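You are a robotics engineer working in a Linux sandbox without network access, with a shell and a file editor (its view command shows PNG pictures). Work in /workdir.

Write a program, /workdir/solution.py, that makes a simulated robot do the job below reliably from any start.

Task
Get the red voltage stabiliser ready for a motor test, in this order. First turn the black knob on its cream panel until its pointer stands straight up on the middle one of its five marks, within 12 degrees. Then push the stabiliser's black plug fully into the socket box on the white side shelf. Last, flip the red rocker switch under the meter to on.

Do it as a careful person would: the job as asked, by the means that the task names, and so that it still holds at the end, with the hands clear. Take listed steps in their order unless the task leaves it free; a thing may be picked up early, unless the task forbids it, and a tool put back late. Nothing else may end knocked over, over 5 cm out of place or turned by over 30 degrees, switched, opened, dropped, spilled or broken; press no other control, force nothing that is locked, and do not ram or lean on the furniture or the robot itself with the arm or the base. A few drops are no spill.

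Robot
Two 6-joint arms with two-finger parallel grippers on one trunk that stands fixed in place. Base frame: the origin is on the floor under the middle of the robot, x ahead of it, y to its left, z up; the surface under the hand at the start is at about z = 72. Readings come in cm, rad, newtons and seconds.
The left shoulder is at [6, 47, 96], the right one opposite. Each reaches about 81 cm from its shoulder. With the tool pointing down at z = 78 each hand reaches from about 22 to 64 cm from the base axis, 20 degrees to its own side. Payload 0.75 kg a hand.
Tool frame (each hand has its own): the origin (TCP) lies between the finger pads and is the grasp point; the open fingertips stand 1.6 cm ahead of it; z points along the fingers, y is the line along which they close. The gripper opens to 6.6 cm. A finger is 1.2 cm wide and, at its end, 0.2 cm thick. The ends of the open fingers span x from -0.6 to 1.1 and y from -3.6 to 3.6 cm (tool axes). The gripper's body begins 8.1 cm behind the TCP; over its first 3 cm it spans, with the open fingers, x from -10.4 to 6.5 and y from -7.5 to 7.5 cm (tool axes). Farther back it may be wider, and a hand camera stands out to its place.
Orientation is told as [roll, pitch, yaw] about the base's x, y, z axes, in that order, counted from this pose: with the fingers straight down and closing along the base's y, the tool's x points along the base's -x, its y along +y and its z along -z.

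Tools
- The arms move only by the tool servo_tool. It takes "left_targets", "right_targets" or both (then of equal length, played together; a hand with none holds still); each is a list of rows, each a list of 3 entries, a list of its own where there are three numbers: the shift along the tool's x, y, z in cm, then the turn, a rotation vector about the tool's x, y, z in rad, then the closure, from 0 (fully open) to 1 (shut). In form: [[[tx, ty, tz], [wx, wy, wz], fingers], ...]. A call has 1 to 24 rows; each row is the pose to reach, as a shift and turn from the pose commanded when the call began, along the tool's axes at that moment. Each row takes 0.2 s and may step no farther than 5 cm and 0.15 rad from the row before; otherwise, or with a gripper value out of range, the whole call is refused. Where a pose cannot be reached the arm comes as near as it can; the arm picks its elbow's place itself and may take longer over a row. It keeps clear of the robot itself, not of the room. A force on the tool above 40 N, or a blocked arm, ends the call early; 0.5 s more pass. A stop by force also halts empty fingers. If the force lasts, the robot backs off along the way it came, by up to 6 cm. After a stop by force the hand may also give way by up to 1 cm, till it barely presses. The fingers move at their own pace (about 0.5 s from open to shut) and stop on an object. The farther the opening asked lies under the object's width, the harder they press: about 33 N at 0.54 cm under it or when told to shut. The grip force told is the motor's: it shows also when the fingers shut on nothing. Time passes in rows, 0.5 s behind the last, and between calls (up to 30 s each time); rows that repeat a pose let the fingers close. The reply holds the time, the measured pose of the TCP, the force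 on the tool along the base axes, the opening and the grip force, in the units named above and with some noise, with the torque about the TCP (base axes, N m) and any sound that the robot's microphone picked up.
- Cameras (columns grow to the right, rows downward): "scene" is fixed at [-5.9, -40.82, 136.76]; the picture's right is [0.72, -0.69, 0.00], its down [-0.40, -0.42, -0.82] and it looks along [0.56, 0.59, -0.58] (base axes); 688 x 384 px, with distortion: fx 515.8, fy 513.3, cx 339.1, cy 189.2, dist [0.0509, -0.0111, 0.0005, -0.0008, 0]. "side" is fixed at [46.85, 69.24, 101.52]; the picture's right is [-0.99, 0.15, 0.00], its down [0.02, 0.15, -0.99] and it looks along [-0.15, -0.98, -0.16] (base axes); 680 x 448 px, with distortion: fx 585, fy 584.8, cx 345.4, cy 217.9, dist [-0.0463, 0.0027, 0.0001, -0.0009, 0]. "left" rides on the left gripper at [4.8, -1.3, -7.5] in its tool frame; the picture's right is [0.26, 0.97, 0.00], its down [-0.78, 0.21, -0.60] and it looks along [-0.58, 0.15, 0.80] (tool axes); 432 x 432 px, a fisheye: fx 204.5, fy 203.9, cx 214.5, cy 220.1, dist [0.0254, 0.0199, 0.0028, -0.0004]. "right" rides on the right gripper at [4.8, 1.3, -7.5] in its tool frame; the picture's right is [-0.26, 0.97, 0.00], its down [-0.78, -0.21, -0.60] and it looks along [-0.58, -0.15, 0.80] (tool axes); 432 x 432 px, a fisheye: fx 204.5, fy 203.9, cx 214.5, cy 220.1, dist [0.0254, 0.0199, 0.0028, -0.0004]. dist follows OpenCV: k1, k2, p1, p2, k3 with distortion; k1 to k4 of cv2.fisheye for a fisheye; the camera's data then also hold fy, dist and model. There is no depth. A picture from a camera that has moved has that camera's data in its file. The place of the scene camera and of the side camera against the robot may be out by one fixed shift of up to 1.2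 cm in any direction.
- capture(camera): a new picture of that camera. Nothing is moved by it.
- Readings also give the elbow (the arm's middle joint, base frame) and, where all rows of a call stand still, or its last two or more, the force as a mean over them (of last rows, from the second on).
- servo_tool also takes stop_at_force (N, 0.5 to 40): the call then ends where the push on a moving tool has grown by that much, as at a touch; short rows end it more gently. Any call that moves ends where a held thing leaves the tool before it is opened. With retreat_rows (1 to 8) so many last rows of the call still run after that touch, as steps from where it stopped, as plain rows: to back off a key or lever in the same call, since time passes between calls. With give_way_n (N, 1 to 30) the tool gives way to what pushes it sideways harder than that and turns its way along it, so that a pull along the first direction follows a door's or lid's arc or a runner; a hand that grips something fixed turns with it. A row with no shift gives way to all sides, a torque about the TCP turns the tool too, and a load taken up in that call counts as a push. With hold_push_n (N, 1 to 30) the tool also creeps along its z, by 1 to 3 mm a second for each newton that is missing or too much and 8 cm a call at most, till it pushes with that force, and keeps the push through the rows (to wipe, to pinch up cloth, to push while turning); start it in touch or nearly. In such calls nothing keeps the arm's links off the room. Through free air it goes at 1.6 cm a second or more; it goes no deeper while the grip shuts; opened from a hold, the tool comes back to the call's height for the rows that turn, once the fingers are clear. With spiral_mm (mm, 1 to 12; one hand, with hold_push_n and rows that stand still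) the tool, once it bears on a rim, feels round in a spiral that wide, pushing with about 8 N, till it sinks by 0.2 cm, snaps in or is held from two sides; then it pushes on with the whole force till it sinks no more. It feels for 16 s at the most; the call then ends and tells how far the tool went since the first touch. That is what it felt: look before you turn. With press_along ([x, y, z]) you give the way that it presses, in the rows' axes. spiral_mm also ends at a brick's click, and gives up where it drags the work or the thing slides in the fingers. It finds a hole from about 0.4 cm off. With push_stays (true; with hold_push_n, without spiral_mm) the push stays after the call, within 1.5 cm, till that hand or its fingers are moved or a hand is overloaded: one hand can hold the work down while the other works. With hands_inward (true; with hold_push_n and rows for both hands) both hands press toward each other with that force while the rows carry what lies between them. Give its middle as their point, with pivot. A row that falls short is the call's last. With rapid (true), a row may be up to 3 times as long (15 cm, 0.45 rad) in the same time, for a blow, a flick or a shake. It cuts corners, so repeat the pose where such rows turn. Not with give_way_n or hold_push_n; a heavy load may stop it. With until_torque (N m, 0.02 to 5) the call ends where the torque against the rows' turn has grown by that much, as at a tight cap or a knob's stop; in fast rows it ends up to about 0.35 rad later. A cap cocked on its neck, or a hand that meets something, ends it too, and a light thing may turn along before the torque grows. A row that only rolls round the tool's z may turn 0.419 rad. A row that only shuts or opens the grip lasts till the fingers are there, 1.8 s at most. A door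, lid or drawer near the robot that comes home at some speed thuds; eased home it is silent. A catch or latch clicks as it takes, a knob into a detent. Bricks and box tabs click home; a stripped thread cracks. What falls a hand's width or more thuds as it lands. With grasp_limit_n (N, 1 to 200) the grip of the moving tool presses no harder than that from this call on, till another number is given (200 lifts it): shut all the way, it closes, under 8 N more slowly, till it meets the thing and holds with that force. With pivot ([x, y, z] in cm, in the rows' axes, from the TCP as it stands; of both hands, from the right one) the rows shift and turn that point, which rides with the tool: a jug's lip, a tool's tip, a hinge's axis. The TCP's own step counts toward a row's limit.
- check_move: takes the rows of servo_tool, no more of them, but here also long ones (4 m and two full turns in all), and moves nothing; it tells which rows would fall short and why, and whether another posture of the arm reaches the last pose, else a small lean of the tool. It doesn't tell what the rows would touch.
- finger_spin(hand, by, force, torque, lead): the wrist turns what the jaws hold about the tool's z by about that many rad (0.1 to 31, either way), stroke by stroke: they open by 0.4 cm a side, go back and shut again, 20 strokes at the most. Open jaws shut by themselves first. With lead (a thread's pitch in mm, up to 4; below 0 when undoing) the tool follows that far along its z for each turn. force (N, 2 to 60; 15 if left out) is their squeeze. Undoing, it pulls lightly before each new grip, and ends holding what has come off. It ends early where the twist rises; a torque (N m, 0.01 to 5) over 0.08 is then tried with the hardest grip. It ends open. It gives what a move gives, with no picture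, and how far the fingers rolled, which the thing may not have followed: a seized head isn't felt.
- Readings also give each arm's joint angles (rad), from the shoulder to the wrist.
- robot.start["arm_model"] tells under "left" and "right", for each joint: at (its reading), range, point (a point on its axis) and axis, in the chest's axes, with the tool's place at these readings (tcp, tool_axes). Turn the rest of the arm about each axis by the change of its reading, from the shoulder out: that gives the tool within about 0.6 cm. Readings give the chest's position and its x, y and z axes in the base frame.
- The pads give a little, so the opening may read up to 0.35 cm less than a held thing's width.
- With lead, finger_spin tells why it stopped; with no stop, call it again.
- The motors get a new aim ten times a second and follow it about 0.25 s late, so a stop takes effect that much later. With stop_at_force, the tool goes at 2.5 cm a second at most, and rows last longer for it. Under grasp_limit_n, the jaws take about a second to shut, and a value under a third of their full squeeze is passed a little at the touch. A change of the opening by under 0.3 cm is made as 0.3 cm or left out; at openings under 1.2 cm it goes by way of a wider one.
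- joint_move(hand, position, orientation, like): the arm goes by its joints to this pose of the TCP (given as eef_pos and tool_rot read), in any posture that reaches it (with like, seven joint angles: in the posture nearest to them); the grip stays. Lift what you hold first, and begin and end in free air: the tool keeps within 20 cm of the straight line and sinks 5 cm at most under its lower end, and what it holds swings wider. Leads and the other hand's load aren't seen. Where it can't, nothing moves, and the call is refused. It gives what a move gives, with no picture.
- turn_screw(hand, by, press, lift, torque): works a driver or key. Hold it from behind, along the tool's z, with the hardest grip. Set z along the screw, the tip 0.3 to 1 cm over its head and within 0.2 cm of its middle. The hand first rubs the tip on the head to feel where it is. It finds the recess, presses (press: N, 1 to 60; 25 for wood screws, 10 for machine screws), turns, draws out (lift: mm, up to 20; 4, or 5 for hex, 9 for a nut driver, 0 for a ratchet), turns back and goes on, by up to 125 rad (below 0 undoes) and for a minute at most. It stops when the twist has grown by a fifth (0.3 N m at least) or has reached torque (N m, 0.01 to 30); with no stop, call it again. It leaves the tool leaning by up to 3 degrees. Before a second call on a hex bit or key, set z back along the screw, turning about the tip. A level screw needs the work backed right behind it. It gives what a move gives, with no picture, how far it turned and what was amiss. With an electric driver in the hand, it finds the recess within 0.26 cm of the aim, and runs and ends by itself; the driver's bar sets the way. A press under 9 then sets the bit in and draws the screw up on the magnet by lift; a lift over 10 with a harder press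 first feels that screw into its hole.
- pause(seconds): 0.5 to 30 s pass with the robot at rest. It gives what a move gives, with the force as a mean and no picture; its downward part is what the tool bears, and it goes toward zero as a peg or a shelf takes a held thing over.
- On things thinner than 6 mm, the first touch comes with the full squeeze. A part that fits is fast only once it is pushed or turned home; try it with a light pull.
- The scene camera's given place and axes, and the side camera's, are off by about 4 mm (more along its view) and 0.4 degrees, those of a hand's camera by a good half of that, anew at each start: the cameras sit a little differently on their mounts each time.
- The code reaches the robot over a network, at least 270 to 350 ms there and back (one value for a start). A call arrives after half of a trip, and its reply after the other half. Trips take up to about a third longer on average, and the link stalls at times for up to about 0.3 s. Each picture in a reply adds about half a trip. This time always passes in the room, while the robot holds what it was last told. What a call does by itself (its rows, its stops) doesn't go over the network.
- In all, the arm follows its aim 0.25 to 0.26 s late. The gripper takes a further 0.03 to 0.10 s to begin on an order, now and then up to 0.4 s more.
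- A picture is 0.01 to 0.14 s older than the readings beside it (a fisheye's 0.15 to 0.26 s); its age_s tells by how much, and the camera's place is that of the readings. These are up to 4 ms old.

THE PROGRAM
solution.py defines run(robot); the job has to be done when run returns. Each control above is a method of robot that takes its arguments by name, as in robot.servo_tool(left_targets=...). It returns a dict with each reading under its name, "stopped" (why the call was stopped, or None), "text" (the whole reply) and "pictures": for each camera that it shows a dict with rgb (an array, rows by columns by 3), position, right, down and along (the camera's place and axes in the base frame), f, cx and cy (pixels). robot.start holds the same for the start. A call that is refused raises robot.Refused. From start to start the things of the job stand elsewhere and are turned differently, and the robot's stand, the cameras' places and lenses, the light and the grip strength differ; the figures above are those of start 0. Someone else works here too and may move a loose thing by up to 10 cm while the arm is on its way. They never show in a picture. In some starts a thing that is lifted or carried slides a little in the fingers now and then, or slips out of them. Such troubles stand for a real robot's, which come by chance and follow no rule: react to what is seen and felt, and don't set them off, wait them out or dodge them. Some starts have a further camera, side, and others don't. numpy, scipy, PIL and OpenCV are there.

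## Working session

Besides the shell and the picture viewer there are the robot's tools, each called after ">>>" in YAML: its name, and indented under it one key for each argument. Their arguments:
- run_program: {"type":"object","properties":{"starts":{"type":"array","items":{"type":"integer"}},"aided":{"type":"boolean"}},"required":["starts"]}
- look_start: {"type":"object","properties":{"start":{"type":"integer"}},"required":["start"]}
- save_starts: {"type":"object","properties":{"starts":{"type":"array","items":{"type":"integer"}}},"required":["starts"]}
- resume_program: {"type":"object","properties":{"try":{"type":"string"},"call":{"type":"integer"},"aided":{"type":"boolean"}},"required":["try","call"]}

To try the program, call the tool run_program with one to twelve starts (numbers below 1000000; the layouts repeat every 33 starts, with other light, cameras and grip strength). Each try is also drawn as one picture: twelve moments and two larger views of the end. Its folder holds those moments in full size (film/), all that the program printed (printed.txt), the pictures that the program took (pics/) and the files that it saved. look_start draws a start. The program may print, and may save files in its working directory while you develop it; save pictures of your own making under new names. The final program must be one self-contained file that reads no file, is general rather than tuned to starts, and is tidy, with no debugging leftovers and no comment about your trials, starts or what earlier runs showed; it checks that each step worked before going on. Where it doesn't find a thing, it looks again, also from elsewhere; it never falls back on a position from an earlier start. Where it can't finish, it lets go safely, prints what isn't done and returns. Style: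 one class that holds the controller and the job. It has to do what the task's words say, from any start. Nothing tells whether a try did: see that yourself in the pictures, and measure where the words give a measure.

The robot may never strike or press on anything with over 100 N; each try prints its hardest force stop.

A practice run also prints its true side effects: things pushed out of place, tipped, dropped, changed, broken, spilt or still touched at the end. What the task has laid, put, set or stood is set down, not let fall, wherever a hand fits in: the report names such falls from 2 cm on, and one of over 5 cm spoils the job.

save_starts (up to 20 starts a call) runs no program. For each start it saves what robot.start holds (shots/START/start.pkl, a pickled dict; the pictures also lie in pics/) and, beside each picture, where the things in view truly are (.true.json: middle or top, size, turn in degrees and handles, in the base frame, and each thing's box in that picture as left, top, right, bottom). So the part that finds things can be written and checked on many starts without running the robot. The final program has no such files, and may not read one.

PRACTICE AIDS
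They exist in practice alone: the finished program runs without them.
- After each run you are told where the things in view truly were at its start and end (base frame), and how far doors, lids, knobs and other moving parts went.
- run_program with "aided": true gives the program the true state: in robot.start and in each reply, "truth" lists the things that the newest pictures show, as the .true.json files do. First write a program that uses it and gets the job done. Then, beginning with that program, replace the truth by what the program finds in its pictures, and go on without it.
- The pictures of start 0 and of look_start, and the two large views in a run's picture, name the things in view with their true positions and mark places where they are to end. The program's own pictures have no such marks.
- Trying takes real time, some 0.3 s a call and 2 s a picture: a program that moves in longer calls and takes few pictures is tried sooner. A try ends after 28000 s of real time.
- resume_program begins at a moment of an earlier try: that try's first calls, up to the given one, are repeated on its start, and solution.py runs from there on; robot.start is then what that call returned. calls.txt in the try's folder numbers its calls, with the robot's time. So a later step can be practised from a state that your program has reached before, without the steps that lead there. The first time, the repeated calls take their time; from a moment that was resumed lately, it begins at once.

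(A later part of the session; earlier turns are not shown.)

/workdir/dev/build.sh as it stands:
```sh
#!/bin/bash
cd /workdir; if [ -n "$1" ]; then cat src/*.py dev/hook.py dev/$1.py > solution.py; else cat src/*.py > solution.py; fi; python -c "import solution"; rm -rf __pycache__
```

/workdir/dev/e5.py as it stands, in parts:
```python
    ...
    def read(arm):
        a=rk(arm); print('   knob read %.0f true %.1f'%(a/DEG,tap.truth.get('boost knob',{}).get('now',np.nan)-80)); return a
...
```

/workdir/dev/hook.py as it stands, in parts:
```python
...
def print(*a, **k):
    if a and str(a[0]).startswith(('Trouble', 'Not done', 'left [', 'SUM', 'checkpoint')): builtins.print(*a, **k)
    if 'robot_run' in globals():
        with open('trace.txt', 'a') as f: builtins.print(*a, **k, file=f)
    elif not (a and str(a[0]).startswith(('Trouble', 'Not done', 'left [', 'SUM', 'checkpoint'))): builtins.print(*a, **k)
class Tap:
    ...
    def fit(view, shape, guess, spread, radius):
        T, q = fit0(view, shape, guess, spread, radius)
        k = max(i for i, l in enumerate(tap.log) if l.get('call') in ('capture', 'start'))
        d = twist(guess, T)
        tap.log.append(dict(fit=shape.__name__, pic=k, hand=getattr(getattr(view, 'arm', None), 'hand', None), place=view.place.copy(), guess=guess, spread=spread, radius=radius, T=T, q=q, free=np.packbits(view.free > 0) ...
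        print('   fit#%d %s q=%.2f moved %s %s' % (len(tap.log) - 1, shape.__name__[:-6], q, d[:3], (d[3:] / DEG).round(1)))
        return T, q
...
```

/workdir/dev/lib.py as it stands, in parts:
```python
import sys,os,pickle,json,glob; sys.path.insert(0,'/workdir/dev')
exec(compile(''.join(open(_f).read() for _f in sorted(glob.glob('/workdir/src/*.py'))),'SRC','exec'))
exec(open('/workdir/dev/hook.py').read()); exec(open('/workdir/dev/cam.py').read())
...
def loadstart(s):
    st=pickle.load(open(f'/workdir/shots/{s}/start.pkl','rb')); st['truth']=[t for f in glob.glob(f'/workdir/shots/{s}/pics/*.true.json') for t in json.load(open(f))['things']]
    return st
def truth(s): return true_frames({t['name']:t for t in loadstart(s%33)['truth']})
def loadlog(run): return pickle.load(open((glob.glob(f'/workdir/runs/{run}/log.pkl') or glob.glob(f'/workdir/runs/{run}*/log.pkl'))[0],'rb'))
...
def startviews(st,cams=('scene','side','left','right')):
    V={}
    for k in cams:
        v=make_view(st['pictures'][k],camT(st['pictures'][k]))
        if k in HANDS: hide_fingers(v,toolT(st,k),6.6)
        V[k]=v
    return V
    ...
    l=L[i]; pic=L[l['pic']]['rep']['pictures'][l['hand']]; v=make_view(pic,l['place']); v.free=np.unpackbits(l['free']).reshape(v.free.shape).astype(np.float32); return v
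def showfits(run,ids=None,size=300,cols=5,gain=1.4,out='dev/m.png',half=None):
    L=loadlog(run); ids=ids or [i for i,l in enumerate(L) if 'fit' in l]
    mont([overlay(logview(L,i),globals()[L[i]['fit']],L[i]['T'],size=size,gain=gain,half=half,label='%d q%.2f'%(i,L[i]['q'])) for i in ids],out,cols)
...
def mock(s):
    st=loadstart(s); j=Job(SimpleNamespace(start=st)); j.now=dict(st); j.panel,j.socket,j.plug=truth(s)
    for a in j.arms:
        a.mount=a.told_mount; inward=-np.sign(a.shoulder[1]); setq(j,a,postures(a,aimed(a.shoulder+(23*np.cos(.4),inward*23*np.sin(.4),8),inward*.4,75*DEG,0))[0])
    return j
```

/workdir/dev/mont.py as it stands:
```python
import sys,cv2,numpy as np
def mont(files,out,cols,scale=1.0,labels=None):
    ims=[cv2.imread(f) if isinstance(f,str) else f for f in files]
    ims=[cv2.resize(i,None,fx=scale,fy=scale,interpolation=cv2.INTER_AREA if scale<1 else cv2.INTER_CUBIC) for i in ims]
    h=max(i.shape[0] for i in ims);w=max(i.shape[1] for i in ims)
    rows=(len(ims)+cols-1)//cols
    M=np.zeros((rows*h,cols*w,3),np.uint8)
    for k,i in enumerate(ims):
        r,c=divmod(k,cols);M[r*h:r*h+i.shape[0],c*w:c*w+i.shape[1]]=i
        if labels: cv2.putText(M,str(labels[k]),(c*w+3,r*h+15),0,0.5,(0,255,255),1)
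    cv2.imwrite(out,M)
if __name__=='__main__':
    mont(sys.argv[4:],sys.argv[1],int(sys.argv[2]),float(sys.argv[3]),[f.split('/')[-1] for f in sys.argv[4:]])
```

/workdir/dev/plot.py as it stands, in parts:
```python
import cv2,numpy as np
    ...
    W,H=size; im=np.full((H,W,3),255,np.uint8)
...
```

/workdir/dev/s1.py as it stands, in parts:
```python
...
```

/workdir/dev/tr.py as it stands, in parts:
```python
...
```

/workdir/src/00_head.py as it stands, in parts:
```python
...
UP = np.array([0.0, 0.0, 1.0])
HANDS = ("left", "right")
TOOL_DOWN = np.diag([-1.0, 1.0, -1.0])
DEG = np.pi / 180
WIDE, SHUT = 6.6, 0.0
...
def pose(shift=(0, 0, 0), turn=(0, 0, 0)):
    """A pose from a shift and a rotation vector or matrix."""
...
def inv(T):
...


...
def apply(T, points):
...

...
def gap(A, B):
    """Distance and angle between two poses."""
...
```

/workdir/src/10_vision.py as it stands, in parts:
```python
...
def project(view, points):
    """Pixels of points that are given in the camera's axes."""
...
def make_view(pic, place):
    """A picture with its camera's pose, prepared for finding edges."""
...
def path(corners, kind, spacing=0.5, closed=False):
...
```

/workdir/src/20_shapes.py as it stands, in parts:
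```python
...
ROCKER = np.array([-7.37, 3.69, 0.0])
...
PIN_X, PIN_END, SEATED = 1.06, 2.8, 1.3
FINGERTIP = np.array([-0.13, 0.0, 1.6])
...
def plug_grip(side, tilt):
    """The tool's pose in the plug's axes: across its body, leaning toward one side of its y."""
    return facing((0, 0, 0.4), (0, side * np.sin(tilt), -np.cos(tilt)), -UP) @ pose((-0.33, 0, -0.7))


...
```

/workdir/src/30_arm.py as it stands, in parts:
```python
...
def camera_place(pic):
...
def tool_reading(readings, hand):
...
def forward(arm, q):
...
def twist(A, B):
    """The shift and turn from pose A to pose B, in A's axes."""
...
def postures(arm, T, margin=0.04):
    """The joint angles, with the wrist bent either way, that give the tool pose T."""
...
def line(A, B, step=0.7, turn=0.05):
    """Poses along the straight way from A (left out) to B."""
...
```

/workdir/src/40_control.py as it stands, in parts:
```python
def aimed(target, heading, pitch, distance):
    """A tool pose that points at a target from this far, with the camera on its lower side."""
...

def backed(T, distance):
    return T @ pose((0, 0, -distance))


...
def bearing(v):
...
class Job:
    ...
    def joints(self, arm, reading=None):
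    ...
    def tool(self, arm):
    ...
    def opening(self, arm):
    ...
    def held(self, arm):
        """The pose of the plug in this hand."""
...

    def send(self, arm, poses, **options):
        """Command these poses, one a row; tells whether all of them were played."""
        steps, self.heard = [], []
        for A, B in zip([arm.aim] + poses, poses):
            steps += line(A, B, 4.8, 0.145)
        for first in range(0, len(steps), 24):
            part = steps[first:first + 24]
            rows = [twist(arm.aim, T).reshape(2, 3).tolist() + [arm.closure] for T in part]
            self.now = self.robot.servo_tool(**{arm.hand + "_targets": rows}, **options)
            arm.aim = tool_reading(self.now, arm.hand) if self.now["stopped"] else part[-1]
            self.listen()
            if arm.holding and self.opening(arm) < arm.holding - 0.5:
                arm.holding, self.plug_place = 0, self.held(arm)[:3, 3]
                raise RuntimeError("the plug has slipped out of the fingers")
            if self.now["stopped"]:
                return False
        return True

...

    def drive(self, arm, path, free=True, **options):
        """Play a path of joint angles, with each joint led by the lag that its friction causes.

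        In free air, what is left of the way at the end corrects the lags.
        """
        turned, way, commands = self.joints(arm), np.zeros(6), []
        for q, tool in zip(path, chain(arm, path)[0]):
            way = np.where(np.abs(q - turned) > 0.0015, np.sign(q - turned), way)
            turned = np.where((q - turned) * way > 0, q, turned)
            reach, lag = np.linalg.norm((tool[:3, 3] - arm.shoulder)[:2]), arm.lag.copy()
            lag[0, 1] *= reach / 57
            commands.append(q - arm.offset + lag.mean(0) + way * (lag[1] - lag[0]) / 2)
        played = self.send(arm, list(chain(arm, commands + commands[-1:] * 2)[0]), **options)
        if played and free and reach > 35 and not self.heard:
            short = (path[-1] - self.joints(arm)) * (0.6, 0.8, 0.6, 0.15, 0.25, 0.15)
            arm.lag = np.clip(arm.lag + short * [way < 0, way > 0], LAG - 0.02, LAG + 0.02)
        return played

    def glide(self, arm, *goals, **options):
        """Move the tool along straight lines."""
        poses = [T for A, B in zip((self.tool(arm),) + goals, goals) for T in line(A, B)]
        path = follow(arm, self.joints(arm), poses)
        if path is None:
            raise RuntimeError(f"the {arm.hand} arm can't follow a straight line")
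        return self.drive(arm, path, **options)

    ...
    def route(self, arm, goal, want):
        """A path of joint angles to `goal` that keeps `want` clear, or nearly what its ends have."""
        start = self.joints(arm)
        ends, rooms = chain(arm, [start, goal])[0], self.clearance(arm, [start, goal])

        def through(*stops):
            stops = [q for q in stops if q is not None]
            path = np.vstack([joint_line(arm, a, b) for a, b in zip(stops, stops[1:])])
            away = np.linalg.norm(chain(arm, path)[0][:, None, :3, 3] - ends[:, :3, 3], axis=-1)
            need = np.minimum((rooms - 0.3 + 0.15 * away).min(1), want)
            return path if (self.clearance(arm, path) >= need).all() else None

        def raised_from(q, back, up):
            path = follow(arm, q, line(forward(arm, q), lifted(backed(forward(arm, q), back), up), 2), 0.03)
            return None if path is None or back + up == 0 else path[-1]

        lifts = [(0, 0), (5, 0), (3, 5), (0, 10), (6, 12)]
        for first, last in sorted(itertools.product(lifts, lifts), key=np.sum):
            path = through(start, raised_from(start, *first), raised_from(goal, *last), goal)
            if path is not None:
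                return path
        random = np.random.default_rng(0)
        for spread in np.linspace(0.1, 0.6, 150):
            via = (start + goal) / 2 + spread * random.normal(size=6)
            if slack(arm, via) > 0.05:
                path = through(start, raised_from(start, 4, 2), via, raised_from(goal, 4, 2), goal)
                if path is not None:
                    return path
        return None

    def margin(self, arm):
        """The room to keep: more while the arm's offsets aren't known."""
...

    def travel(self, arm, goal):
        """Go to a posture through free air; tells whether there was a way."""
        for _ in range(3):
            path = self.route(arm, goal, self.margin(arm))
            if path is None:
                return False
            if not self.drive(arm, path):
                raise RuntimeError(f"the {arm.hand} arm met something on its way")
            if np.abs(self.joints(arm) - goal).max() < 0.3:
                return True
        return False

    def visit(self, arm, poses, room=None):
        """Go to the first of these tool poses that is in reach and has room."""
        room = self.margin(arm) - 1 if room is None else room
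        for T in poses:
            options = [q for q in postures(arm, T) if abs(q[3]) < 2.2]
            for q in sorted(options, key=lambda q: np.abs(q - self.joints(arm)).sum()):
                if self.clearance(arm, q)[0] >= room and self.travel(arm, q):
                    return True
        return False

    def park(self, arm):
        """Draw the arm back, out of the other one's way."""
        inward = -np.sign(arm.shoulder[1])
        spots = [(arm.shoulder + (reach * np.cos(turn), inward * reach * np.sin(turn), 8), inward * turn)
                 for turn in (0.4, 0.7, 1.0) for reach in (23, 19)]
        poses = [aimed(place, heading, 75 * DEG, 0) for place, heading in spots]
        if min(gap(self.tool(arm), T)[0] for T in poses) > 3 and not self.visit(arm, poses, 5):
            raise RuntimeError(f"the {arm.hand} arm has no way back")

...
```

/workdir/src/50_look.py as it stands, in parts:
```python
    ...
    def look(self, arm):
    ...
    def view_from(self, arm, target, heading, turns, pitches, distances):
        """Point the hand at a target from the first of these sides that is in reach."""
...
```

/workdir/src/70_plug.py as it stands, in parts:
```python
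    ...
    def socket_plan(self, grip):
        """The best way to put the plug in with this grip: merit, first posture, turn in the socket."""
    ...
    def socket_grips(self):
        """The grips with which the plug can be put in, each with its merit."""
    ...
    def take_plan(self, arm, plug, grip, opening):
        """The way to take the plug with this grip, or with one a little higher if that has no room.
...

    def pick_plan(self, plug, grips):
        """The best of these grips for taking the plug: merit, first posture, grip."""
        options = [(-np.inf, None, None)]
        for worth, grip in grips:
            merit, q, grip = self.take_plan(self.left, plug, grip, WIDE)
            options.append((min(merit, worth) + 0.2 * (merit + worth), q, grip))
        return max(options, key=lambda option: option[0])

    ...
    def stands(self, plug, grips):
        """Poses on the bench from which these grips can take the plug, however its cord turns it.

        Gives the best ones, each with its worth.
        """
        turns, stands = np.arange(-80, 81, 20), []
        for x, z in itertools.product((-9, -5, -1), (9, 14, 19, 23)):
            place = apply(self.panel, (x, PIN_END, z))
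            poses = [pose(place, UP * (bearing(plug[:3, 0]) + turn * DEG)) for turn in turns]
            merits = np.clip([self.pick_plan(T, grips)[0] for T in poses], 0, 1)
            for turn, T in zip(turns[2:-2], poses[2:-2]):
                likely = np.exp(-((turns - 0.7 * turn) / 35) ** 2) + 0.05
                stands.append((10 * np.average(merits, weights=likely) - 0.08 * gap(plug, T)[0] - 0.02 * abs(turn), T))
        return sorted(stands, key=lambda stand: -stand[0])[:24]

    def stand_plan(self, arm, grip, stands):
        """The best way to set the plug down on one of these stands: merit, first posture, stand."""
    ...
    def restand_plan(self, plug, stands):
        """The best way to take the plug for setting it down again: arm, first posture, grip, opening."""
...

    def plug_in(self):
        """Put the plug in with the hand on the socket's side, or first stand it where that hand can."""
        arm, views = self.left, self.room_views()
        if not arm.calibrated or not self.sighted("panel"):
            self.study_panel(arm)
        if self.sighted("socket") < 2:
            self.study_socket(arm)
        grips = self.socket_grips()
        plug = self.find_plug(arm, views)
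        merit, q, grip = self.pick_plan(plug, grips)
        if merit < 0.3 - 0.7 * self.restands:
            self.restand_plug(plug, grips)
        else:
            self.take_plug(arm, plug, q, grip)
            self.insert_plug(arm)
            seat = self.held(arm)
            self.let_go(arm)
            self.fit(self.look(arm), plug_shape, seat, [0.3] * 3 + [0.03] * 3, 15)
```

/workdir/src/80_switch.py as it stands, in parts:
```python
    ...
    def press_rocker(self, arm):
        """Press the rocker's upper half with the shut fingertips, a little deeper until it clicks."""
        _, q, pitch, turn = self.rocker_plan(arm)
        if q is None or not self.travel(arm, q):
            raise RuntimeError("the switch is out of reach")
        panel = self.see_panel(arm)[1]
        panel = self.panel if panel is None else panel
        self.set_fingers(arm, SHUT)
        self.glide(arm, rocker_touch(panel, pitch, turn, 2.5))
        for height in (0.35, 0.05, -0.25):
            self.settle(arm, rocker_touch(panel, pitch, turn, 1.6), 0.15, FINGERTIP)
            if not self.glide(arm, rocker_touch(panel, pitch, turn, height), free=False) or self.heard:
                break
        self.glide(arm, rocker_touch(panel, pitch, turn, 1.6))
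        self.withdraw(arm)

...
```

```bash
cd /workdir; cat > dev/s2.py <<'E'
exec(open('dev/lib.py').read())
L=loadlog('021_start17'); C=[l for l in L if 'call' in l]; end=L[-1]
j=mock(17); a=j.left; print('limits',a.limits.T.round(2), a.crook)
for k in (127,129,131,132,135,136,167,169,170):
    r=C[k]['rep']; print(k,(np.delete(r['left_joint angles'],2)*a.sign).round(2), r['text'][:0])
print(C[131]['rep']['text'][:700]); print(C[132]['rep']['text'][:500])
# rows of 131 as joint angles
T0=tool_reading(C[129]['rep'],'left')
for row in C[131]['kw']['left_targets']:
    T=T0@pose(row[0],row[1]); print(T[:3,3].round(1),[q.round(2) for q in postures(a,T,-9)])
E
python dev/s2.py
```

```text
limits [[-3.05 -1.82  0.03 -3.05 -1.83 -3.05]
 [ 3.05  1.22  3.11  3.05  2.2   3.05]] 0.1961518535849358
127 [-0.83 -0.22  2.74  0.04  0.12  0.01] 
129 [-0.46  0.1   2.69  1.49 -0.45 -0.63] 
131 [-0.51 -0.09  2.57  1.32 -0.02 -0.65] 
132 [-0.51 -0.09  2.57  1.33 -0.02 -0.66] 
135 [-0.52 -0.09  2.56  1.32 -0.02 -0.65] 
136 [-0.53  0.14  2.44  0.12 -0.25  0.63] 
167 [-0.42  0.09  2.7   1.5  -0.44 -0.63] 
169 [-0.48 -0.1   2.57  1.31 -0.   -0.64] 
170 [-0.46  0.17  2.46  0.25 -0.32  0.64] 
clock: 398.9
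left_eef_pos: [35.22, 29.99, 86.75]
left_tool_rot: [0.429, -0.516, -1.3]
left_contact_force: [1.5, 3.8, -1.1]
left_ft_torque: [-0.32, 0.05, -0.18]
left_opening: 6.59
left_grasp_force: 0.1
left_joint angles: [0.513, -0.086, 0.0, 2.574, -1.316, -0.023, 0.651]
left_elbow: [8.91, 45.28, 126.4]
left hand out of reach, approached as far as the arm can: row 5 (row 5: the arm can't take that pose from this posture; short by 0.7 cm and 0.017 rad)
right_eef_pos: [27.08, -38.3, 104.05]
right_tool_rot: [0.016, -0.279, 0.393]
right_contact_force: [-0.1, -0.4, 0.1]
right_ft_torque: [-0.01, 0.01, 0.02]
right_opening: 6.59
right_grasp_force: 0.0
right_joint angles: [0.374, -0.623, 0.0, 2.215, 0
clock: 400.1
left_eef_pos: [35.43, 29.91, 86.99]
left_tool_rot: [0.436, -0.52, -1.302]
left_contact_force: [-1.3, 3.4, -0.1]
left_ft_torque: [-0.22, 0.07, -0.12]
left_opening: 6.59
left_grasp_force: 0.0
left_joint angles: [0.513, -0.087, 0.0, 2.569, -1.33, -0.023, 0.665]
left_elbow: [8.89, 45.4, 126.41]
left hand out of reach, approached as far as the arm can: row 1 (row 1: the arm can't take that pose from this posture; short by 3.9 cm and 0.122 rad)
right_eef_pos: [27.08, -38.3, 104.05]
right_
[28.4 27.7 82.4] [array([-0.48,  0.03,  2.67, -1.73,  0.35,  2.55]), array([-0.48,  0.03,  2.67,  1.41, -0.35, -0.6 ])]
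[30.7 28.1 83.7] [array([-0.49, -0.01,  2.64, -1.8 ,  0.26,  2.58]), array([-0.49, -0.01,  2.64,  1.34, -0.26, -0.56])]
[32.7 28.6 85.1] [array([-0.51, -0.05,  2.62, -1.88,  0.17,  2.61]), array([-0.51, -0.05,  2.62,  1.26, -0.17, -0.53])]
[34.4 29.2 86.7] [array([-0.52, -0.09,  2.59, -1.94,  0.07,  2.63]), array([-0.52, -0.09,  2.59,  1.2 , -0.07, -0.51])]
[35.7 29.9 88.3] [array([-0.53, -0.13,  2.57,  1.05,  0.02, -0.4 ]), array([-0.53, -0.13,  2.57, -2.1 , -0.02,  2.74])]
[36.6 30.6 89.8] [array([-0.55, -0.16,  2.54,  1.02,  0.11, -0.42]), array([-0.55, -0.16,  2.54, -2.12, -0.11,  2.72])]
[37.2 31.4 91.4] [array([-0.56, -0.2 ,  2.51,  0.95,  0.21, -0.39]), array([-0.56, -0.2 ,  2.51, -2.19, -0.21,  2.75])]
[37.5 32.1 92.8] [array([-0.57, -0.24,  2.49,  0.88,  0.3 , -0.36]), array([-0.57, -0.24,  2.49, -2.27, -0.3 ,  2.78])]
[37.4 32.7 94.2] [array([-0.59, -0.28,  2.46,  0.8 ,  0.39, -0.33]), array([-0.59, -0.28,  2.46, -2.34, -0.39,  2.81])]
[37.1 33.3 95.4] [array([-0.6 , -0.31,  2.44,  0.73,  0.48, -0.29]), array([-0.6 , -0.31,  2.44, -2.42, -0.48,  2.85])]
[36.4 33.7 96.5] [array([-0.61, -0.35,  2.41,  0.65,  0.58, -0.26]), array([-0.61, -0.35,  2.41, -2.49, -0.58,  2.88])]
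[35.5 34.  97.6] [array([-0.63, -0.38,  2.38,  0.58,  0.67, -0.23]), array([-0.63, -0.38,  2.38, -2.57, -0.67,  2.91])]
[34.3 34.2 98.6] [array([-0.64, -0.42,  2.36,  0.5 ,  0.76, -0.2 ]), array([-0.64, -0.42,  2.36, -2.64, -0.76,  2.94])]
[32.9 34.2 99.5] [array([-0.65, -0.46,  2.33,  0.42,  0.85, -0.17]), array([-0.65, -0.46,  2.33, -2.72, -0.85,  2.98])]
[ 31.3  34.1 100.4] [array([-0.67, -0.49,  2.31,  0.35,  0.95, -0.13]), array([-0.67, -0.49,  2.31, -2.79, -0.95,  3.01])]
[ 29.6  33.9 101.4] [array([-0.68, -0.53,  2.28,  0.27,  1.04, -0.1 ]), array([-0.68, -0.53,  2.28, -2.87, -1.04,  3.04])]
[ 27.6  33.7 102.3] [array([-0.69, -0.56,  2.25,  0.2 ,  1.13, -0.07]), array([-0.69, -0.56,  2.25, -2.94, -1.13,  3.07])]
[ 25.5  33.3 103.4] [array([-0.71, -0.6 ,  2.23,  0.12,  1.22, -0.04]), array([-0.71, -0.6 ,  2.23, -3.02, -1.22,  3.11])]
[ 23.2  33.  104.5] [array([-0.72, -0.63,  2.2 ,  0.05,  1.31, -0.  ]), array([-0.72, -0.63,  2.2 , -3.1 , -1.31,  3.14])]
[ 23.2  33.  104.5] [array([-0.72, -0.63,  2.2 ,  0.05,  1.31, -0.  ]), array([-0.72, -0.63,  2.2 , -3.1 , -1.31,  3.14])]
[ 23.2  33.  104.5] [array([-0.72, -0.63,  2.2 ,  0.05,  1.31, -0.  ]), array([-0.72, -0.63,  2.2 , -3.1 , -1.31,  3.14])]
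```

```bash
cd /workdir; grep -c "out of reach" /dev/null; cat > dev/s3.py <<'E'
exec(open('dev/lib.py').read())
import re
for d in sorted(sum([glob.glob('runs/%s_start*'%n) for n in sys.argv[1:]],[])):
    L=loadlog(d[5:]); C=[l for l in L if 'call' in l]; t=open(d+'/trace.txt' if os.path.exists(d+'/trace.txt') else d+'/printed.txt').read()
    short=[k for k,l in enumerate(C) if 'out of reach' in l['rep']['text']]
    out=[]
    for m in re.finditer(r'> press_rocker (\w+) call (\d+)',t):
        h,k=m[1],int(m[2]); j=mock(int(d.split('start')[1])); a=j.arms[HANDS.index(h)]; a.offset=L[-1]['offset'][HANDS.index(h)]; P=L[-1]['panel']
        for l in C[k+1:]:
            if h+'_targets' not in l['kw']: continue
            j.now=l['rep']; tip=apply(inv(P)@j.tool(a),FINGERTIP)-ROCKER
            if tip[2]<1.1: out.append('[%.1f %.1f %.2f F%d%s%s]'%(*tip,np.linalg.norm(j.now[h+'_contact_force']),' click'*('heard' in j.now['text']),' STOP'*bool(j.now['stopped'])))
    seat=[l for l in L if 'fit' in l and l['radius']==15 and l['spread'][0]==0.3]
    print(d[5:],'short',short,*out,'| seat',[(round(l['q'],2),twist(l['guess'],l['T'])[:3].round(1)) for l in seat])
E
python dev/s3.py 020 021 | sed 's/np.float64//g; s/array//g'
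cat > dev/s4.py <<'E'
exec(open('dev/lib.py').read())
for s in map(int,sys.argv[1:]):
    j=mock(s); print('start',s)
    for side in (1,-1):
        for tilt in (0,6,12,18,24,30,36,42):
            g=plug_grip(side,tilt*DEG); m,q,_=j.take_plan(j.left,j.plug,g,WIDE); m2,q2,turn=j.socket_plan(g)
            print('  ',side,tilt,'take %.1f'%m,None if q is None else q.round(1),'socket %.1f'%m2,None if q2 is None else q2.round(1),round(turn))
E
python dev/s4.py 17
```

```text
0
020_start0 short [] [-0.3 0.9 0.61 F8 click] | seat []
020_start1 short [] [0.2 0.2 0.79 F30 click] | seat []
020_start3 short [] [-0.1 1.0 1.03 F21] [-0.0 0.8 0.68 F6 click] | seat []
021_start13 short [] [-0.0 0.6 0.88 F29] [-0.1 0.7 0.62 F26 click] | seat [((0.68), ([-0.1, -0. ,  0.2]))]
021_start15 short [] [0.0 1.5 0.33 F35 click] | seat [((0.74), ([-0.1,  0.3, -0. ]))]
021_start17 short [131, 132, 133, 134, 135, 169, 209] | seat []
021_start2 short [] [0.3 0.8 0.65 F23 click] | seat [((0.74), ([0. , 0.2, 0.2]))]
021_start23 short [] [0.3 0.3 0.77 F30 click] | seat [((0.69), ([-0. ,  0.2, -0.1]))]
021_start29 short [] [0.2 1.5 0.41 F23 click STOP] | seat [((0.74), ([ 0. , -0.1,  0.3]))]
021_start4 short [] [0.0 0.9 0.50 F26 click] | seat [((0.69), ([0. , 0.2, 0. ]))]
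021_start5 short [] [-0.0 1.0 0.53 F22 click] [35.4 27.0 -3.42 F11] [35.4 27.0 -3.42 F10] | seat [((0.74), ([ 0.1, -0.2, -0.1]))]
021_start6 short [] [-0.1 0.5 0.70 F26 click] | seat [((0.71), ([ 0. , -0.2, -0.1]))]
021_start7 short [] [-0.1 1.0 0.59 F23 click] [36.9 26.7 -2.95 F11] [36.9 26.7 -2.94 F10] | seat [((0.74), ([ 0. , -0.2,  0.1]))]
021_start8 short [] [-0.1 0.9 0.95 F3] [-0.3 1.0 0.55 F22 click] [36.7 26.6 -2.83 F10] [36.7 26.6 -2.84 F8] | seat [((0.73), ([ 0.1, -0.2, -0.1]))]
start 17Traceback (most recent call last):
  File "/workdir/dev/s4.py", line 6, in <module>
    g=plug_grip(side,tilt*DEG); m,q,_=j.take_plan(j.left,j.plug,g,WIDE); m2,q2,turn=j.socket_plan(g)
                                      ~~~~~~~~~~~^^^^^^^^^^^^^^^^^^^^^^
  File "SRC", line 1209, in take_plan
  File "SRC", line 902, in plan
  File "SRC", line 650, in line
  File "SRC", line 61, in gap
  File "SRC", line 40, in rotvec
  File "scipy/spatial/transform/_rotation.pyx", line 1143, in scipy.spatial.transform._rotation.Rotation.from_matrix
ValueError: Non-positive determinant (left-handed or null coordinate frame) in rotation matrix 0: [[0. 0. 0.]
 [0. 0. 0.]
 [0. 0. 1.]].
```

```bash
cd /workdir; sed -i 's/-np.cos(tilt)), -UP) @ pose((-0.33, 0, -0.7))/-np.cos(tilt)), (0, -side, 0)) @ pose((-0.33, 0, -0.7))/' src/20_shapes.py; python dev/s4.py 17 2 19
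```

```text
start 17
   1 0 take 0.9 [-0.8  0.2  2.3  0.   0.7  2.6] socket -inf None 0
   1 6 take 2.0 [-0.7  0.2  2.2 -0.1  0.8  2.7] socket -inf None 0
   1 12 take 1.9 [-0.7  0.3  2.1 -0.1  0.9  2.8] socket -inf None 0
   1 18 take 1.7 [-0.7  0.4  2.  -0.1  1.   2.8] socket -inf None 0
   1 24 take 0.4 [-0.6  0.5  1.9 -0.2  1.2  2.9] socket -inf None 0
   1 30 take -inf None socket -0.1 [-0.4  0.   2.8 -0.9 -0.3  0.5] 3
   1 36 take -inf None socket 0.6 [-0.5  0.1  2.8 -0.7 -0.5  0.2] 3
   1 42 take -inf None socket -inf None 0
   -1 0 take 1.5 [-0.8  0.2  2.3  0.   0.7 -0.5] socket -inf None 0
   -1 6 take 1.9 [-0.8  0.1  2.4  0.1  0.6 -0.6] socket -inf None 0
   -1 12 take 1.1 [-0.9  0.1  2.4  0.3  0.4 -0.9] socket -inf None 0
   -1 18 take -0.6 [-0.9  0.1  2.5  0.6  0.4 -1.2] socket -inf None 0
   -1 24 take -inf None socket -inf None 0
   -1 30 take -inf None socket -0.1 [-0.4  0.   2.8 -0.9 -0.3  0.5] 0
   -1 36 take -inf None socket 0.6 [-0.5  0.1  2.8 -0.7 -0.5  0.2] 0
   -1 42 take -inf None socket -inf None 0
start 2
   1 0 take 2.0 [-1.   0.8  1.2  0.   1.1  2.6] socket -inf None 0
   1 6 take 1.5 [-1.   0.9  1.1 -0.1  1.3  2.6] socket -inf None 0
   1 12 take 0.7 [-1.   1.   0.9 -0.1  1.5  2.7] socket -inf None 0
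   1 18 take -inf None socket -inf None 0
   1 24 take -inf None socket -inf None 0
   1 30 take -inf None socket 0.1 [-0.7  0.5  1.9  0.8  0.5 -1.4] 3
   1 36 take -inf None socket 0.9 [-0.8  0.5  1.9  1.1  0.5 -1.8] 3
   1 42 take -inf None socket 1.3 [-0.8  0.5  2.   1.5  0.5 -2.1] 3
   -1 0 take 2.0 [-1.   0.8  1.2  0.   1.2 -0.5] socket -inf None 0
   -1 6 take 2.0 [-1.1  0.7  1.3  0.1  1.  -0.6] socket -inf None 0
   -1 12 take 1.9 [-1.1  0.6  1.5  0.2  0.8 -0.7] socket -inf None 0
   -1 18 take 1.9 [-1.1  0.6  1.6  0.3  0.7 -0.8] socket -inf None 0
   -1 24 take 1.8 [-1.2  0.6  1.7  0.5  0.6 -1. ] socket -inf None 0
   -1 30 take 1.7 [-1.2  0.5  1.8  0.7  0.5 -1.3] socket 0.1 [-0.7  0.5  1.9  0.8  0.5 -1.4] 0
   -1 36 take 1.4 [-1.2  0.5  1.9  1.1  0.5 -1.7] socket 0.9 [-0.8  0.5  1.9  1.1  0.5 -1.8] 0
   -1 42 take 0.2 [-1.3  0.6  1.9  1.4  0.5 -2. ] socket 1.3 [-0.8  0.5  2.   1.5  0.5 -2.1] 0
start 19
   1 0 take 1.4 [-1.1  0.9  1.1  0.   1.2  0.9] socket -inf None 0
   1 6 take 1.8 [-1.1  0.8  1.2 -0.1  1.1  1. ] socket -inf None 0
   1 12 take 1.9 [-1.1  0.8  1.3 -0.2  1.   1.1] socket -inf None 0
   1 18 take 1.9 [-1.   0.7  1.4 -0.3  0.9  1.2] socket -inf None 0
   1 24 take 1.8 [-1.   0.7  1.4 -0.5  0.9  1.4] socket -inf None 0
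   1 30 take 1.7 [-0.9  0.7  1.5 -0.7  0.8  1.6] socket 0.1 [-0.7  0.5  1.9  0.8  0.5 -1.4] 3
   1 36 take 1.6 [-0.9  0.7  1.6 -0.8  0.8  1.7] socket 0.9 [-0.8  0.5  1.9  1.1  0.5 -1.8] 3
   1 42 take 1.6 [-0.8  0.7  1.6 -1.   0.8  1.9] socket 1.3 [-0.8  0.5  2.   1.5  0.5 -2.1] 3
   -1 0 take 1.6 [-1.1  0.8  1.1  0.   1.2 -2.2] socket -inf None 0
   -1 6 take 1.0 [-1.2  0.9  0.9  0.1  1.3 -2.3] socket -inf None 0
   -1 12 take -inf None socket -inf None 0
   -1 18 take -inf None socket -inf None 0
   -1 24 take -inf None socket -inf None 0
   -1 30 take -inf None socket 0.1 [-0.7  0.5  1.9  0.8  0.5 -1.4] 0
   -1 36 take -inf None socket 0.9 [-0.8  0.5  1.9  1.1  0.5 -1.8] 0
   -1 42 take -inf None socket 1.3 [-0.8  0.5  2.   1.5  0.5 -2.1] 0
```

```bash
cd /workdir; python dev/tr.py 021_start29 30 70 | grep cap | cut -c1-80 | uniq -f3; cat > dev/s5.py <<'E'
exec(open('dev/lib.py').read())
from multiprocessing import Pool
def f(s):
    j=mock(s); grips=j.socket_grips()
    return '%2d best socket %.1f  plug %s yaw %4d  '%(s,max(m for m,g in grips),j.plug[:2,3].round(0),bearing(j.plug[:3,0])/DEG)+' '.join('%5.1f'%max(j.pick_plan(j.plug@pose(turn=UP*t*DEG),grips)[0],-9) for t in (-30,-20,-10,0,10,20,30))
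print(*Pool(4).map(f,range(33)),sep='\n')
E
nproc; python dev/s5.py
```

```text
30   cap left  plug [33.6, -11.6, 74.0] y-103 t1
56   cap scene  plug [36.0, -0.4, 74.1] y-97 t8
69   cap left  plug [35.9, -0.1, 76.7] y-96 t8
2
 0 best socket 1.7  plug [39.  3.] yaw -127    1.4   0.7   0.8   1.4   2.1   2.2   2.3
 1 best socket 0.9  plug [41. -7.] yaw -155    1.3   1.4   1.4   1.5   1.5   1.5   1.4
 2 best socket 1.3  plug [32.  1.] yaw   60    1.0   0.6   1.5   1.4   1.2   1.0   1.1
 3 best socket 1.5  plug [38. -2.] yaw  123    2.0   1.2  -9.0  -9.0  -9.0   1.2   2.0
 4 best socket 1.7  plug [36.  7.] yaw  -10    2.3   2.3   2.2   2.2   2.1   2.0   1.4
 5 best socket 0.9  plug [ 37. -14.] yaw -158   -9.0   0.8   1.0   1.3   1.3   1.0   0.8
 6 best socket 1.1  plug [40. -6.] yaw  175   -9.0  -9.0   1.4   1.7   1.7   1.7   1.7
 7 best socket 0.9  plug [30. -3.] yaw  148    1.1   1.4   1.4   1.4   1.4   1.4   1.4
 8 best socket 0.9  plug [44. -3.] yaw -135    1.5   1.5   1.5   1.5   1.5   1.4   1.4
 9 best socket 1.7  plug [ 38. -11.] yaw -159    0.9   1.4   1.9   2.2   2.4   2.1   1.7
10 best socket 0.9  plug [39. -4.] yaw   17    1.4   1.4   1.4   1.5   1.4   1.4   1.5
11 best socket 0.9  plug [35.  0.] yaw  111    1.4   1.4   1.4   1.4   1.1   1.4   1.4
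12 best socket 0.9  plug [32. -3.] yaw -158    1.4   1.4   1.4   1.0   1.0   1.4   1.4
13 best socket 1.5  plug [32. -3.] yaw  135    1.0   0.7   1.3   2.1   2.2   2.2   2.2
14 best socket 0.7  plug [ 36. -14.] yaw -139    1.0   1.1   1.1   1.0   0.5  -9.0  -9.0
15 best socket 1.1  plug [39. -2.] yaw   14    1.7   1.7   1.7   1.7   1.6   1.6   1.6
16 best socket 0.9  plug [35.  6.] yaw  144    1.4   1.5   1.4   1.4   1.4   1.4   1.4
17 best socket 0.7  plug [28. 26.] yaw   75   -9.0  -9.0  -9.0  -9.0  -9.0  -9.0  -9.0
18 best socket 0.9  plug [31. -9.] yaw   14    1.4   1.4   1.4   1.5   1.5   1.5   1.4
19 best socket 1.3  plug [29. -3.] yaw  153    1.8   1.9   1.9   1.9   1.9   1.9   1.9
20 best socket 0.9  plug [ 33. -13.] yaw    9   -0.0   1.1   1.3   1.4   1.4   1.4   1.4
21 best socket 1.7  plug [29. -2.] yaw   -5    2.3   2.3   2.2   2.1   1.9   0.6   0.1
22 best socket 1.2  plug [42.  6.] yaw   25    1.7   1.7   1.7   1.5   0.9   0.9   1.4
23 best socket 0.9  plug [37. -4.] yaw  -75    1.4   1.4   1.2  -9.0  -9.0  -9.0  -9.0
24 best socket 1.7  plug [33.  2.] yaw  121    1.4   1.7   2.4   2.0   2.4   2.3   2.3
25 best socket 1.5  plug [33.  1.] yaw  164    2.2   2.2   2.1   2.1   2.1   2.0   1.4
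26 best socket 0.9  plug [32. -7.] yaw  178    1.3   1.4   1.4   1.4   1.4   1.4   1.4
27 best socket 1.5  plug [32.  3.] yaw  110    0.8   0.9   1.4   1.7   2.1   2.2   2.2
28 best socket 0.9  plug [37. -5.] yaw    2    1.3   1.4   1.4   1.4   1.4   1.4   1.4
29 best socket 0.9  plug [ 35. -12.] yaw -103    1.4   1.3   0.8  -9.0  -9.0  -9.0  -9.0
30 best socket 0.9  plug [42. -4.] yaw -138    1.5   1.5   1.5   1.5   1.5   1.4   1.4
31 best socket 0.9  plug [32.  3.] yaw   65    0.8   0.9   1.4   1.2   0.9   0.9   1.0
32 best socket 1.2  plug [32. -1.] yaw   94    1.1   0.8   0.8   0.9   1.2   1.6   1.6
```

```bash
cd /workdir; python - <<'E'
exec(open('dev/lib.py').read())
P=[]
for s in range(33):
    p,so,g=truth(s); P.append(apply(inv(p),g[:3,3])[[0,2]])
P=np.array(P); print(P.min(0),P.max(0)); print(' '.join('(%.0f,%.0f)'%tuple(x) for x in P))
p,so,g=truth(0); print('socket in panel',apply(inv(p),so[:3,3]))
st=loadstart(0)
for t in st['truth']:
    x=apply(inv(p),t['centre']) if 'centre' in t else None
    if x is not None and abs(x[0])<25 and x[2]>-2: print(t['name'],x.round(0),t.get('size'))
# bench corner from the scene picture of start 0
v=make_view(st['pictures']['scene'],camera_place(st['pictures']['scene']))
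im=np.clip(v.rgb[...,::-1]*1.8,0,255).astype(np.uint8).copy()
for x in range(-15,16,5):
    for z in range(0,41,5):
        u=project(v,apply(inv(v.place)@p,(x,0,z))); cv2.circle(im,tuple(np.int32(u)),1,(0,255,0) if (x%10==0 and z%10==0) else (0,160,255),-1)
        if x%10==0 and z%10==0: cv2.putText(im,'%d,%d'%(x,z),tuple(np.int32(u)),0,.3,(255,255,0))
cv2.imwrite('dev/m.png',cv2.resize(im[200:,200:560],None,fx=2.5,fy=2.5,interpolation=cv2.INTER_CUBIC))
E
```

```text
[-10.54   5.53] [ 6.49 26.38]
(-10,19) (-3,6) (-7,23) (-0,17) (-11,24) (5,6) (1,8) (1,18) (-8,6) (2,11) (-4,10) (-5,16) (0,16) (4,22) (1,6) (-0,12) (-10,19) (-10,12) (5,12) (-3,26) (6,9) (0,24) (-9,15) (-3,11) (-5,24) (-9,23) (2,13) (-10,24) (-2,11) (5,8) (-6,7) (-5,20) (3,18)
socket in panel [-24.21   1.4    7.47]
boost knob [4. 8. 1.] None
stabiliser plug [-10.   2.  20.] [3.4, 4.5, 4.0]
socket [-24.   0.   7.] [8.4, 8.4, 1.9]
stabiliser switch [-7.  4.  0.] None
stabiliser cord [-21.  -0.  11.] None
boost knob [4. 8. 1.] None
stabiliser plug [-10.   2.  20.] [3.4, 4.5, 4.0]
socket [-24.   0.   7.] [8.4, 8.4, 1.9]
stabiliser switch [-7.  4.  0.] None
stabiliser cord [-21.  -0.  11.] None
boost knob [4. 8. 1.] None
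stabiliser plug [-10.   2.  20.] [3.4, 4.5, 4.0]
socket [-24.   0.   7.] [8.4, 8.4, 1.9]
stabiliser switch [-7.  4.  0.] None
stabiliser cord [-21.  -0.  11.] None
boost knob [4. 8. 1.] None
stabiliser plug [-10.   2.  20.] [3.4, 4.5, 4.0]
socket [-24.   0.   7.] [8.4, 8.4, 1.9]
stabiliser switch [-7.  4.  0.] None
stabiliser cord [-21.  -0.  11.] None
```

View /workdir/dev/m.png

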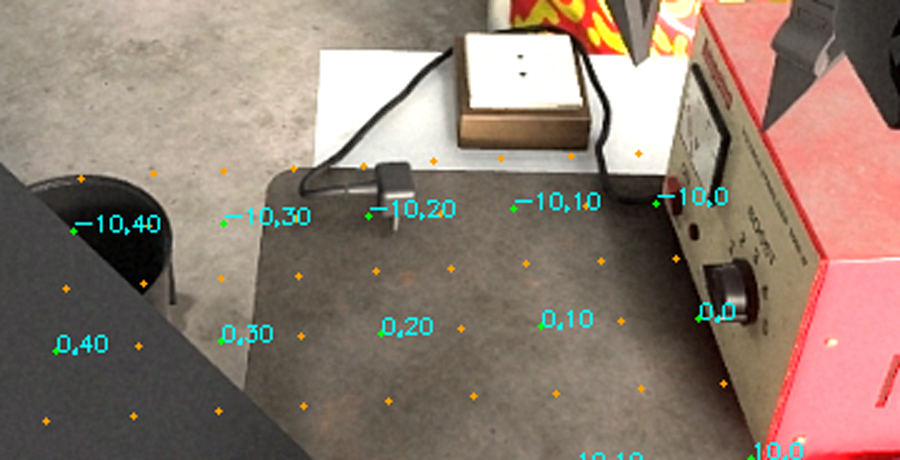

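```bash
cd /workdir; cat > dev/ed.py <<'E'
def sub(f,a,b):
    f='/workdir/src/'+f+'.py' if '/' not in f else f
    s=open(f).read(); assert s.count(a)==1,(f,a,s.count(a)); open(f,'w').write(s.replace(a,b))
def between(f,a,b,new):
    f='/workdir/src/'+f+'.py' if '/' not in f else f
    s=open(f).read(); i=s.index(a); k=s.index(b,i) if b else len(s); open(f,'w').write(s[:i]+new+s[k:])
E
python - <<'E'
exec(open('dev/ed.py').read())
between('40_control','    def send(self','    def drive(self','''    def take_reply(self, arm, reply, aim):
        """Keep track of the command, the sounds and the load; tells whether the move ran to its end.

        The plug snaps as it goes home and pops if it comes out again.
        """
        self.now = reply
        arm.aim = tool_reading(reply, arm.hand) if reply["stopped"] else aim
        for sound in re.findall(r"\\w+", " ".join(re.findall(r"(?m)^heard(.*)", reply["text"]))):
            self.heard.append(sound)
            self.latched = {"snap": True, "pop": False}.get(sound, self.latched)
        if arm.holding and self.opening(arm) < arm.holding - 0.5:
            arm.holding, self.plug_place = 0, self.held(arm)[:3, 3]
            raise RuntimeError("the plug has slipped out of the fingers")
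        return not reply["stopped"]

    def send(self, arm, poses):
        """Command these poses, one a row; tells whether all of them were played."""
        steps, self.heard = [], []
        for A, B in zip([arm.aim] + poses, poses):
            steps += line(A, B, 4.8, 0.145)
        for first in range(0, len(steps), 24):
            part = steps[first:first + 24]
            rows = [twist(arm.aim, T).reshape(2, 3).tolist() + [arm.closure] for T in part]
            if not self.take_reply(arm, self.robot.servo_tool(**{arm.hand + "_targets": rows}), part[-1]):
                return False
            if "out of reach" in self.now["text"]:
                # Where the command has ended is unknown, so set it anew.
                arm.aim = tool_reading(self.now, arm.hand)
                self.swing(arm, self.joints(arm))
                return False
        return True

    def swing(self, arm, q):
        """Go by the joints to a posture close by."""
        command = q - arm.offset + arm.lag.mean(0)
        T = forward(arm, command)
        reply = self.robot.joint_move(
            hand=arm.hand, position=T[:3, 3].tolist(), like=np.insert(command * arm.sign, 2, 0).tolist(),
            orientation=Rotation.from_matrix(T[:3, :3] @ TOOL_DOWN).as_euler("xyz").tolist())
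        return self.take_reply(arm, reply, T)

''')
sub('40_control','def drive(self, arm, path, free=True, **options):','def drive(self, arm, path, free=True):')
sub('40_control','commands[-1:] * 2)[0]), **options)','commands[-1:] * 2)[0]))')
sub('40_control','''    def glide(self, arm, *goals, **options):
        """Move the tool along straight lines."""
        poses = [T for A, B in zip((self.tool(arm),) + goals, goals) for T in line(A, B)]''','''    def glide(self, arm, *goals, free=True, step=0.7):
        """Move the tool along straight lines, by this far a row."""
        poses = [T for A, B in zip((self.tool(arm),) + goals, goals) for T in line(A, B, step)]''')
sub('40_control','return self.drive(arm, path, **options)','return self.drive(arm, path, free)')
sub('40_control','''        for first, last in sorted(itertools.product(lifts, lifts), key=np.sum):
            path = through(start, raised_from(start, *first), raised_from(goal, *last), goal)
            if path is not None:
                return path
''','''        for via in [None] + postures(arm, rests(arm)[0])[:1]:
            for first, last in sorted(itertools.product(lifts, lifts), key=np.sum):
                path = through(start, raised_from(start, *first), via, raised_from(goal, *last), goal)
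                if path is not None:
                    return path
''')
between('40_control','    def travel(self','    def visit(self','''    def cruise(self, arm, path):
        """Play a path in free air. Rows can't take the wrist through its straight posture, so it swings there."""
        bend = np.r_[self.joints(arm)[4], path[:, 4]] - arm.offset[4]
        across = np.flatnonzero(bend[1:] * np.sign(bend[0]) < -STRAIGHT)
        if not len(across):
            return self.drive(arm, path)
        last = across[0]
        first = max(np.flatnonzero(bend[:last + 1] * np.sign(bend[0]) > STRAIGHT), default=0)
        return ((first == 0 or self.drive(arm, path[:first])) and self.swing(arm, path[last])
                and self.cruise(arm, path[min(last + 1, len(path) - 1):]))

    def travel(self, arm, goal):
        """Go to a posture through free air; tells whether there was a way."""
        for _ in range(3):
            path = self.route(arm, goal, self.margin(arm))
            if path is None:
                return False
            self.cruise(arm, path)
            if self.now["stopped"]:
                raise RuntimeError(f"the {arm.hand} arm met something on its way")
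            if np.abs(self.joints(arm) - goal).max() < 0.3:
                return True
        return False

''')
sub('40_control','if abs(q[3]) < 2.2]','if abs(q[3]) < 2.2 and abs(q[4]) > 1.5 * STRAIGHT]')
between('40_control','        inward = -np.sign(arm.shoulder[1])','            raise RuntimeError(f"the {arm.hand} arm has no way back")','''        if min(gap(self.tool(arm), T)[0] for T in rests(arm)) > 3 and not self.visit(arm, rests(arm), 5):
''')
sub('40_control','def backed(T, distance):','''def rests(arm):
    """Tool poses, high up and near the shoulder, in which an arm is out of the way."""
    inward = -np.sign(arm.shoulder[1])
    return [aimed(arm.shoulder + (reach * np.cos(turn), inward * reach * np.sin(turn), 8), inward * turn, 75 * DEG, 0)
            for turn in (0.4, 0.7, 1.0) for reach in (23, 19)]


def backed(T, distance):''')
sub('30_arm','''/ 1000

''','''/ 1000
STRAIGHT = 0.12  # a wrist that is bent less than this can't be steered by poses of the tool

''')
sub('70_plug','''        options = [(-np.inf, None, None)]
        for worth, grip in grips:
            merit, q, grip = self.take_plan(self.left, plug, grip, WIDE)
            options.append((min(merit, worth) + 0.2 * (merit + worth), q, grip))
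''','''        options = [(-np.inf, None, None)]
        for (worth, grip), turn in itertools.product(grips, turns):
            merit, q, grip = self.take_plan(self.left, plug, pose(turn=UP * turn * DEG) @ grip, WIDE)
            options.append((min(merit, worth) + 0.2 * (merit + worth) - 0.04 * abs(turn), q, grip))
''')
sub('70_plug','''    def pick_plan(self, plug, grips):
        """The best of these grips for taking the plug: merit, first posture, grip."""
''','''    def pick_plan(self, plug, grips, turns=(0,)):
        """The best of these grips for taking the plug: merit, first posture, grip.

        The hand may come askew by one of these turns; the shutting fingers then turn the plug.
        """
''')
sub('70_plug','merit, q, grip = self.pick_plan(plug, grips)\n','merit, q, grip = self.pick_plan(plug, grips, (0, 9, -9, 18, -18))\n')
sub('70_plug','''        for x, z in itertools.product((-9, -5, -1), (9, 14, 19, 23)):
            place = apply(self.panel, (x, PIN_END, z))
''','''        middle = np.clip(apply(inv(self.panel), plug[:3, 3]), (-8, PIN_END, 10), (0, PIN_END, 21))
        for x, z in itertools.product((-2.5, 0, 2.5, 5), (-3, 0, 3)):
            place = apply(self.panel, middle + (x, 0, z))
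''')
sub('70_plug','0.08 * gap(plug, T)[0]','0.25 * gap(plug, T)[0]')
sub('70_plug','''            self.fit(self.look(arm), plug_shape, seat, [0.3] * 3 + [0.03] * 3, 15)
''','''            self.latched = self.latched and self.plug_shows(arm, seat)
''')
sub('70_plug','    def plug_in(self):','''    def plug_shows(self, arm, seat):
        """Whether the plug is seen in its seat, from where the hand is or else from other sides."""
        target = seat[:3, 3]
        for turn in (None, 20, -20, 0):
            if turn is None or self.view_from(arm, target, bearing(target - arm.shoulder), (turn,), (50, 60), (7, 10)):
                if self.fit(self.look(arm), plug_shape, seat, [0.3] * 3 + [0.03] * 3, 15)[1] > 0.5:
                    return True
        return False

    def plug_in(self):''')
sub('80_switch','(0.35, 0.05, -0.25)','(0.45, 0.15, -0.15)')
sub('80_switch','height), free=False) or self.heard','height), free=False, step=0.3) or self.heard')
E
dev/build.sh w; python dev/s1.py 17 | head -1;  python - <<'E'
exec(open('/workdir/dev/lib.py').read())
j=mock(17); g=j.socket_grips(); S=j.stands(j.plug,g)
for w,T in S[:6]: print(round(w,1),T[:2,3],round(bearing(T[:3,0])/DEG))
a,q,grip,op=j.restand_plan(j.plug,S); print(a.hand,q,op, j.stand_plan(a,grip,S)[2][:2,3])
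E
```

```text
start 17 grips [np.float64(0.7), np.float64(0.3), np.float64(0.2), np.float64(0.7), np.float64(0.3), np.float64(0.2)] plug in panel [-10.4   2.8  12.1] yaw 75 merit -inf
7.5 [25.07 20.69] 95
7.5 [24.86 23.18] 115
7.4 [24.64 25.68] 115
7.4 [24.86 23.18] 95
7.3 [25.07 20.69] 115
7.3 [25.07 20.69] 75
left [-0.7   0.31  2.11 -0.11  0.92  2.78] 6.6 [25.07 20.69]
```

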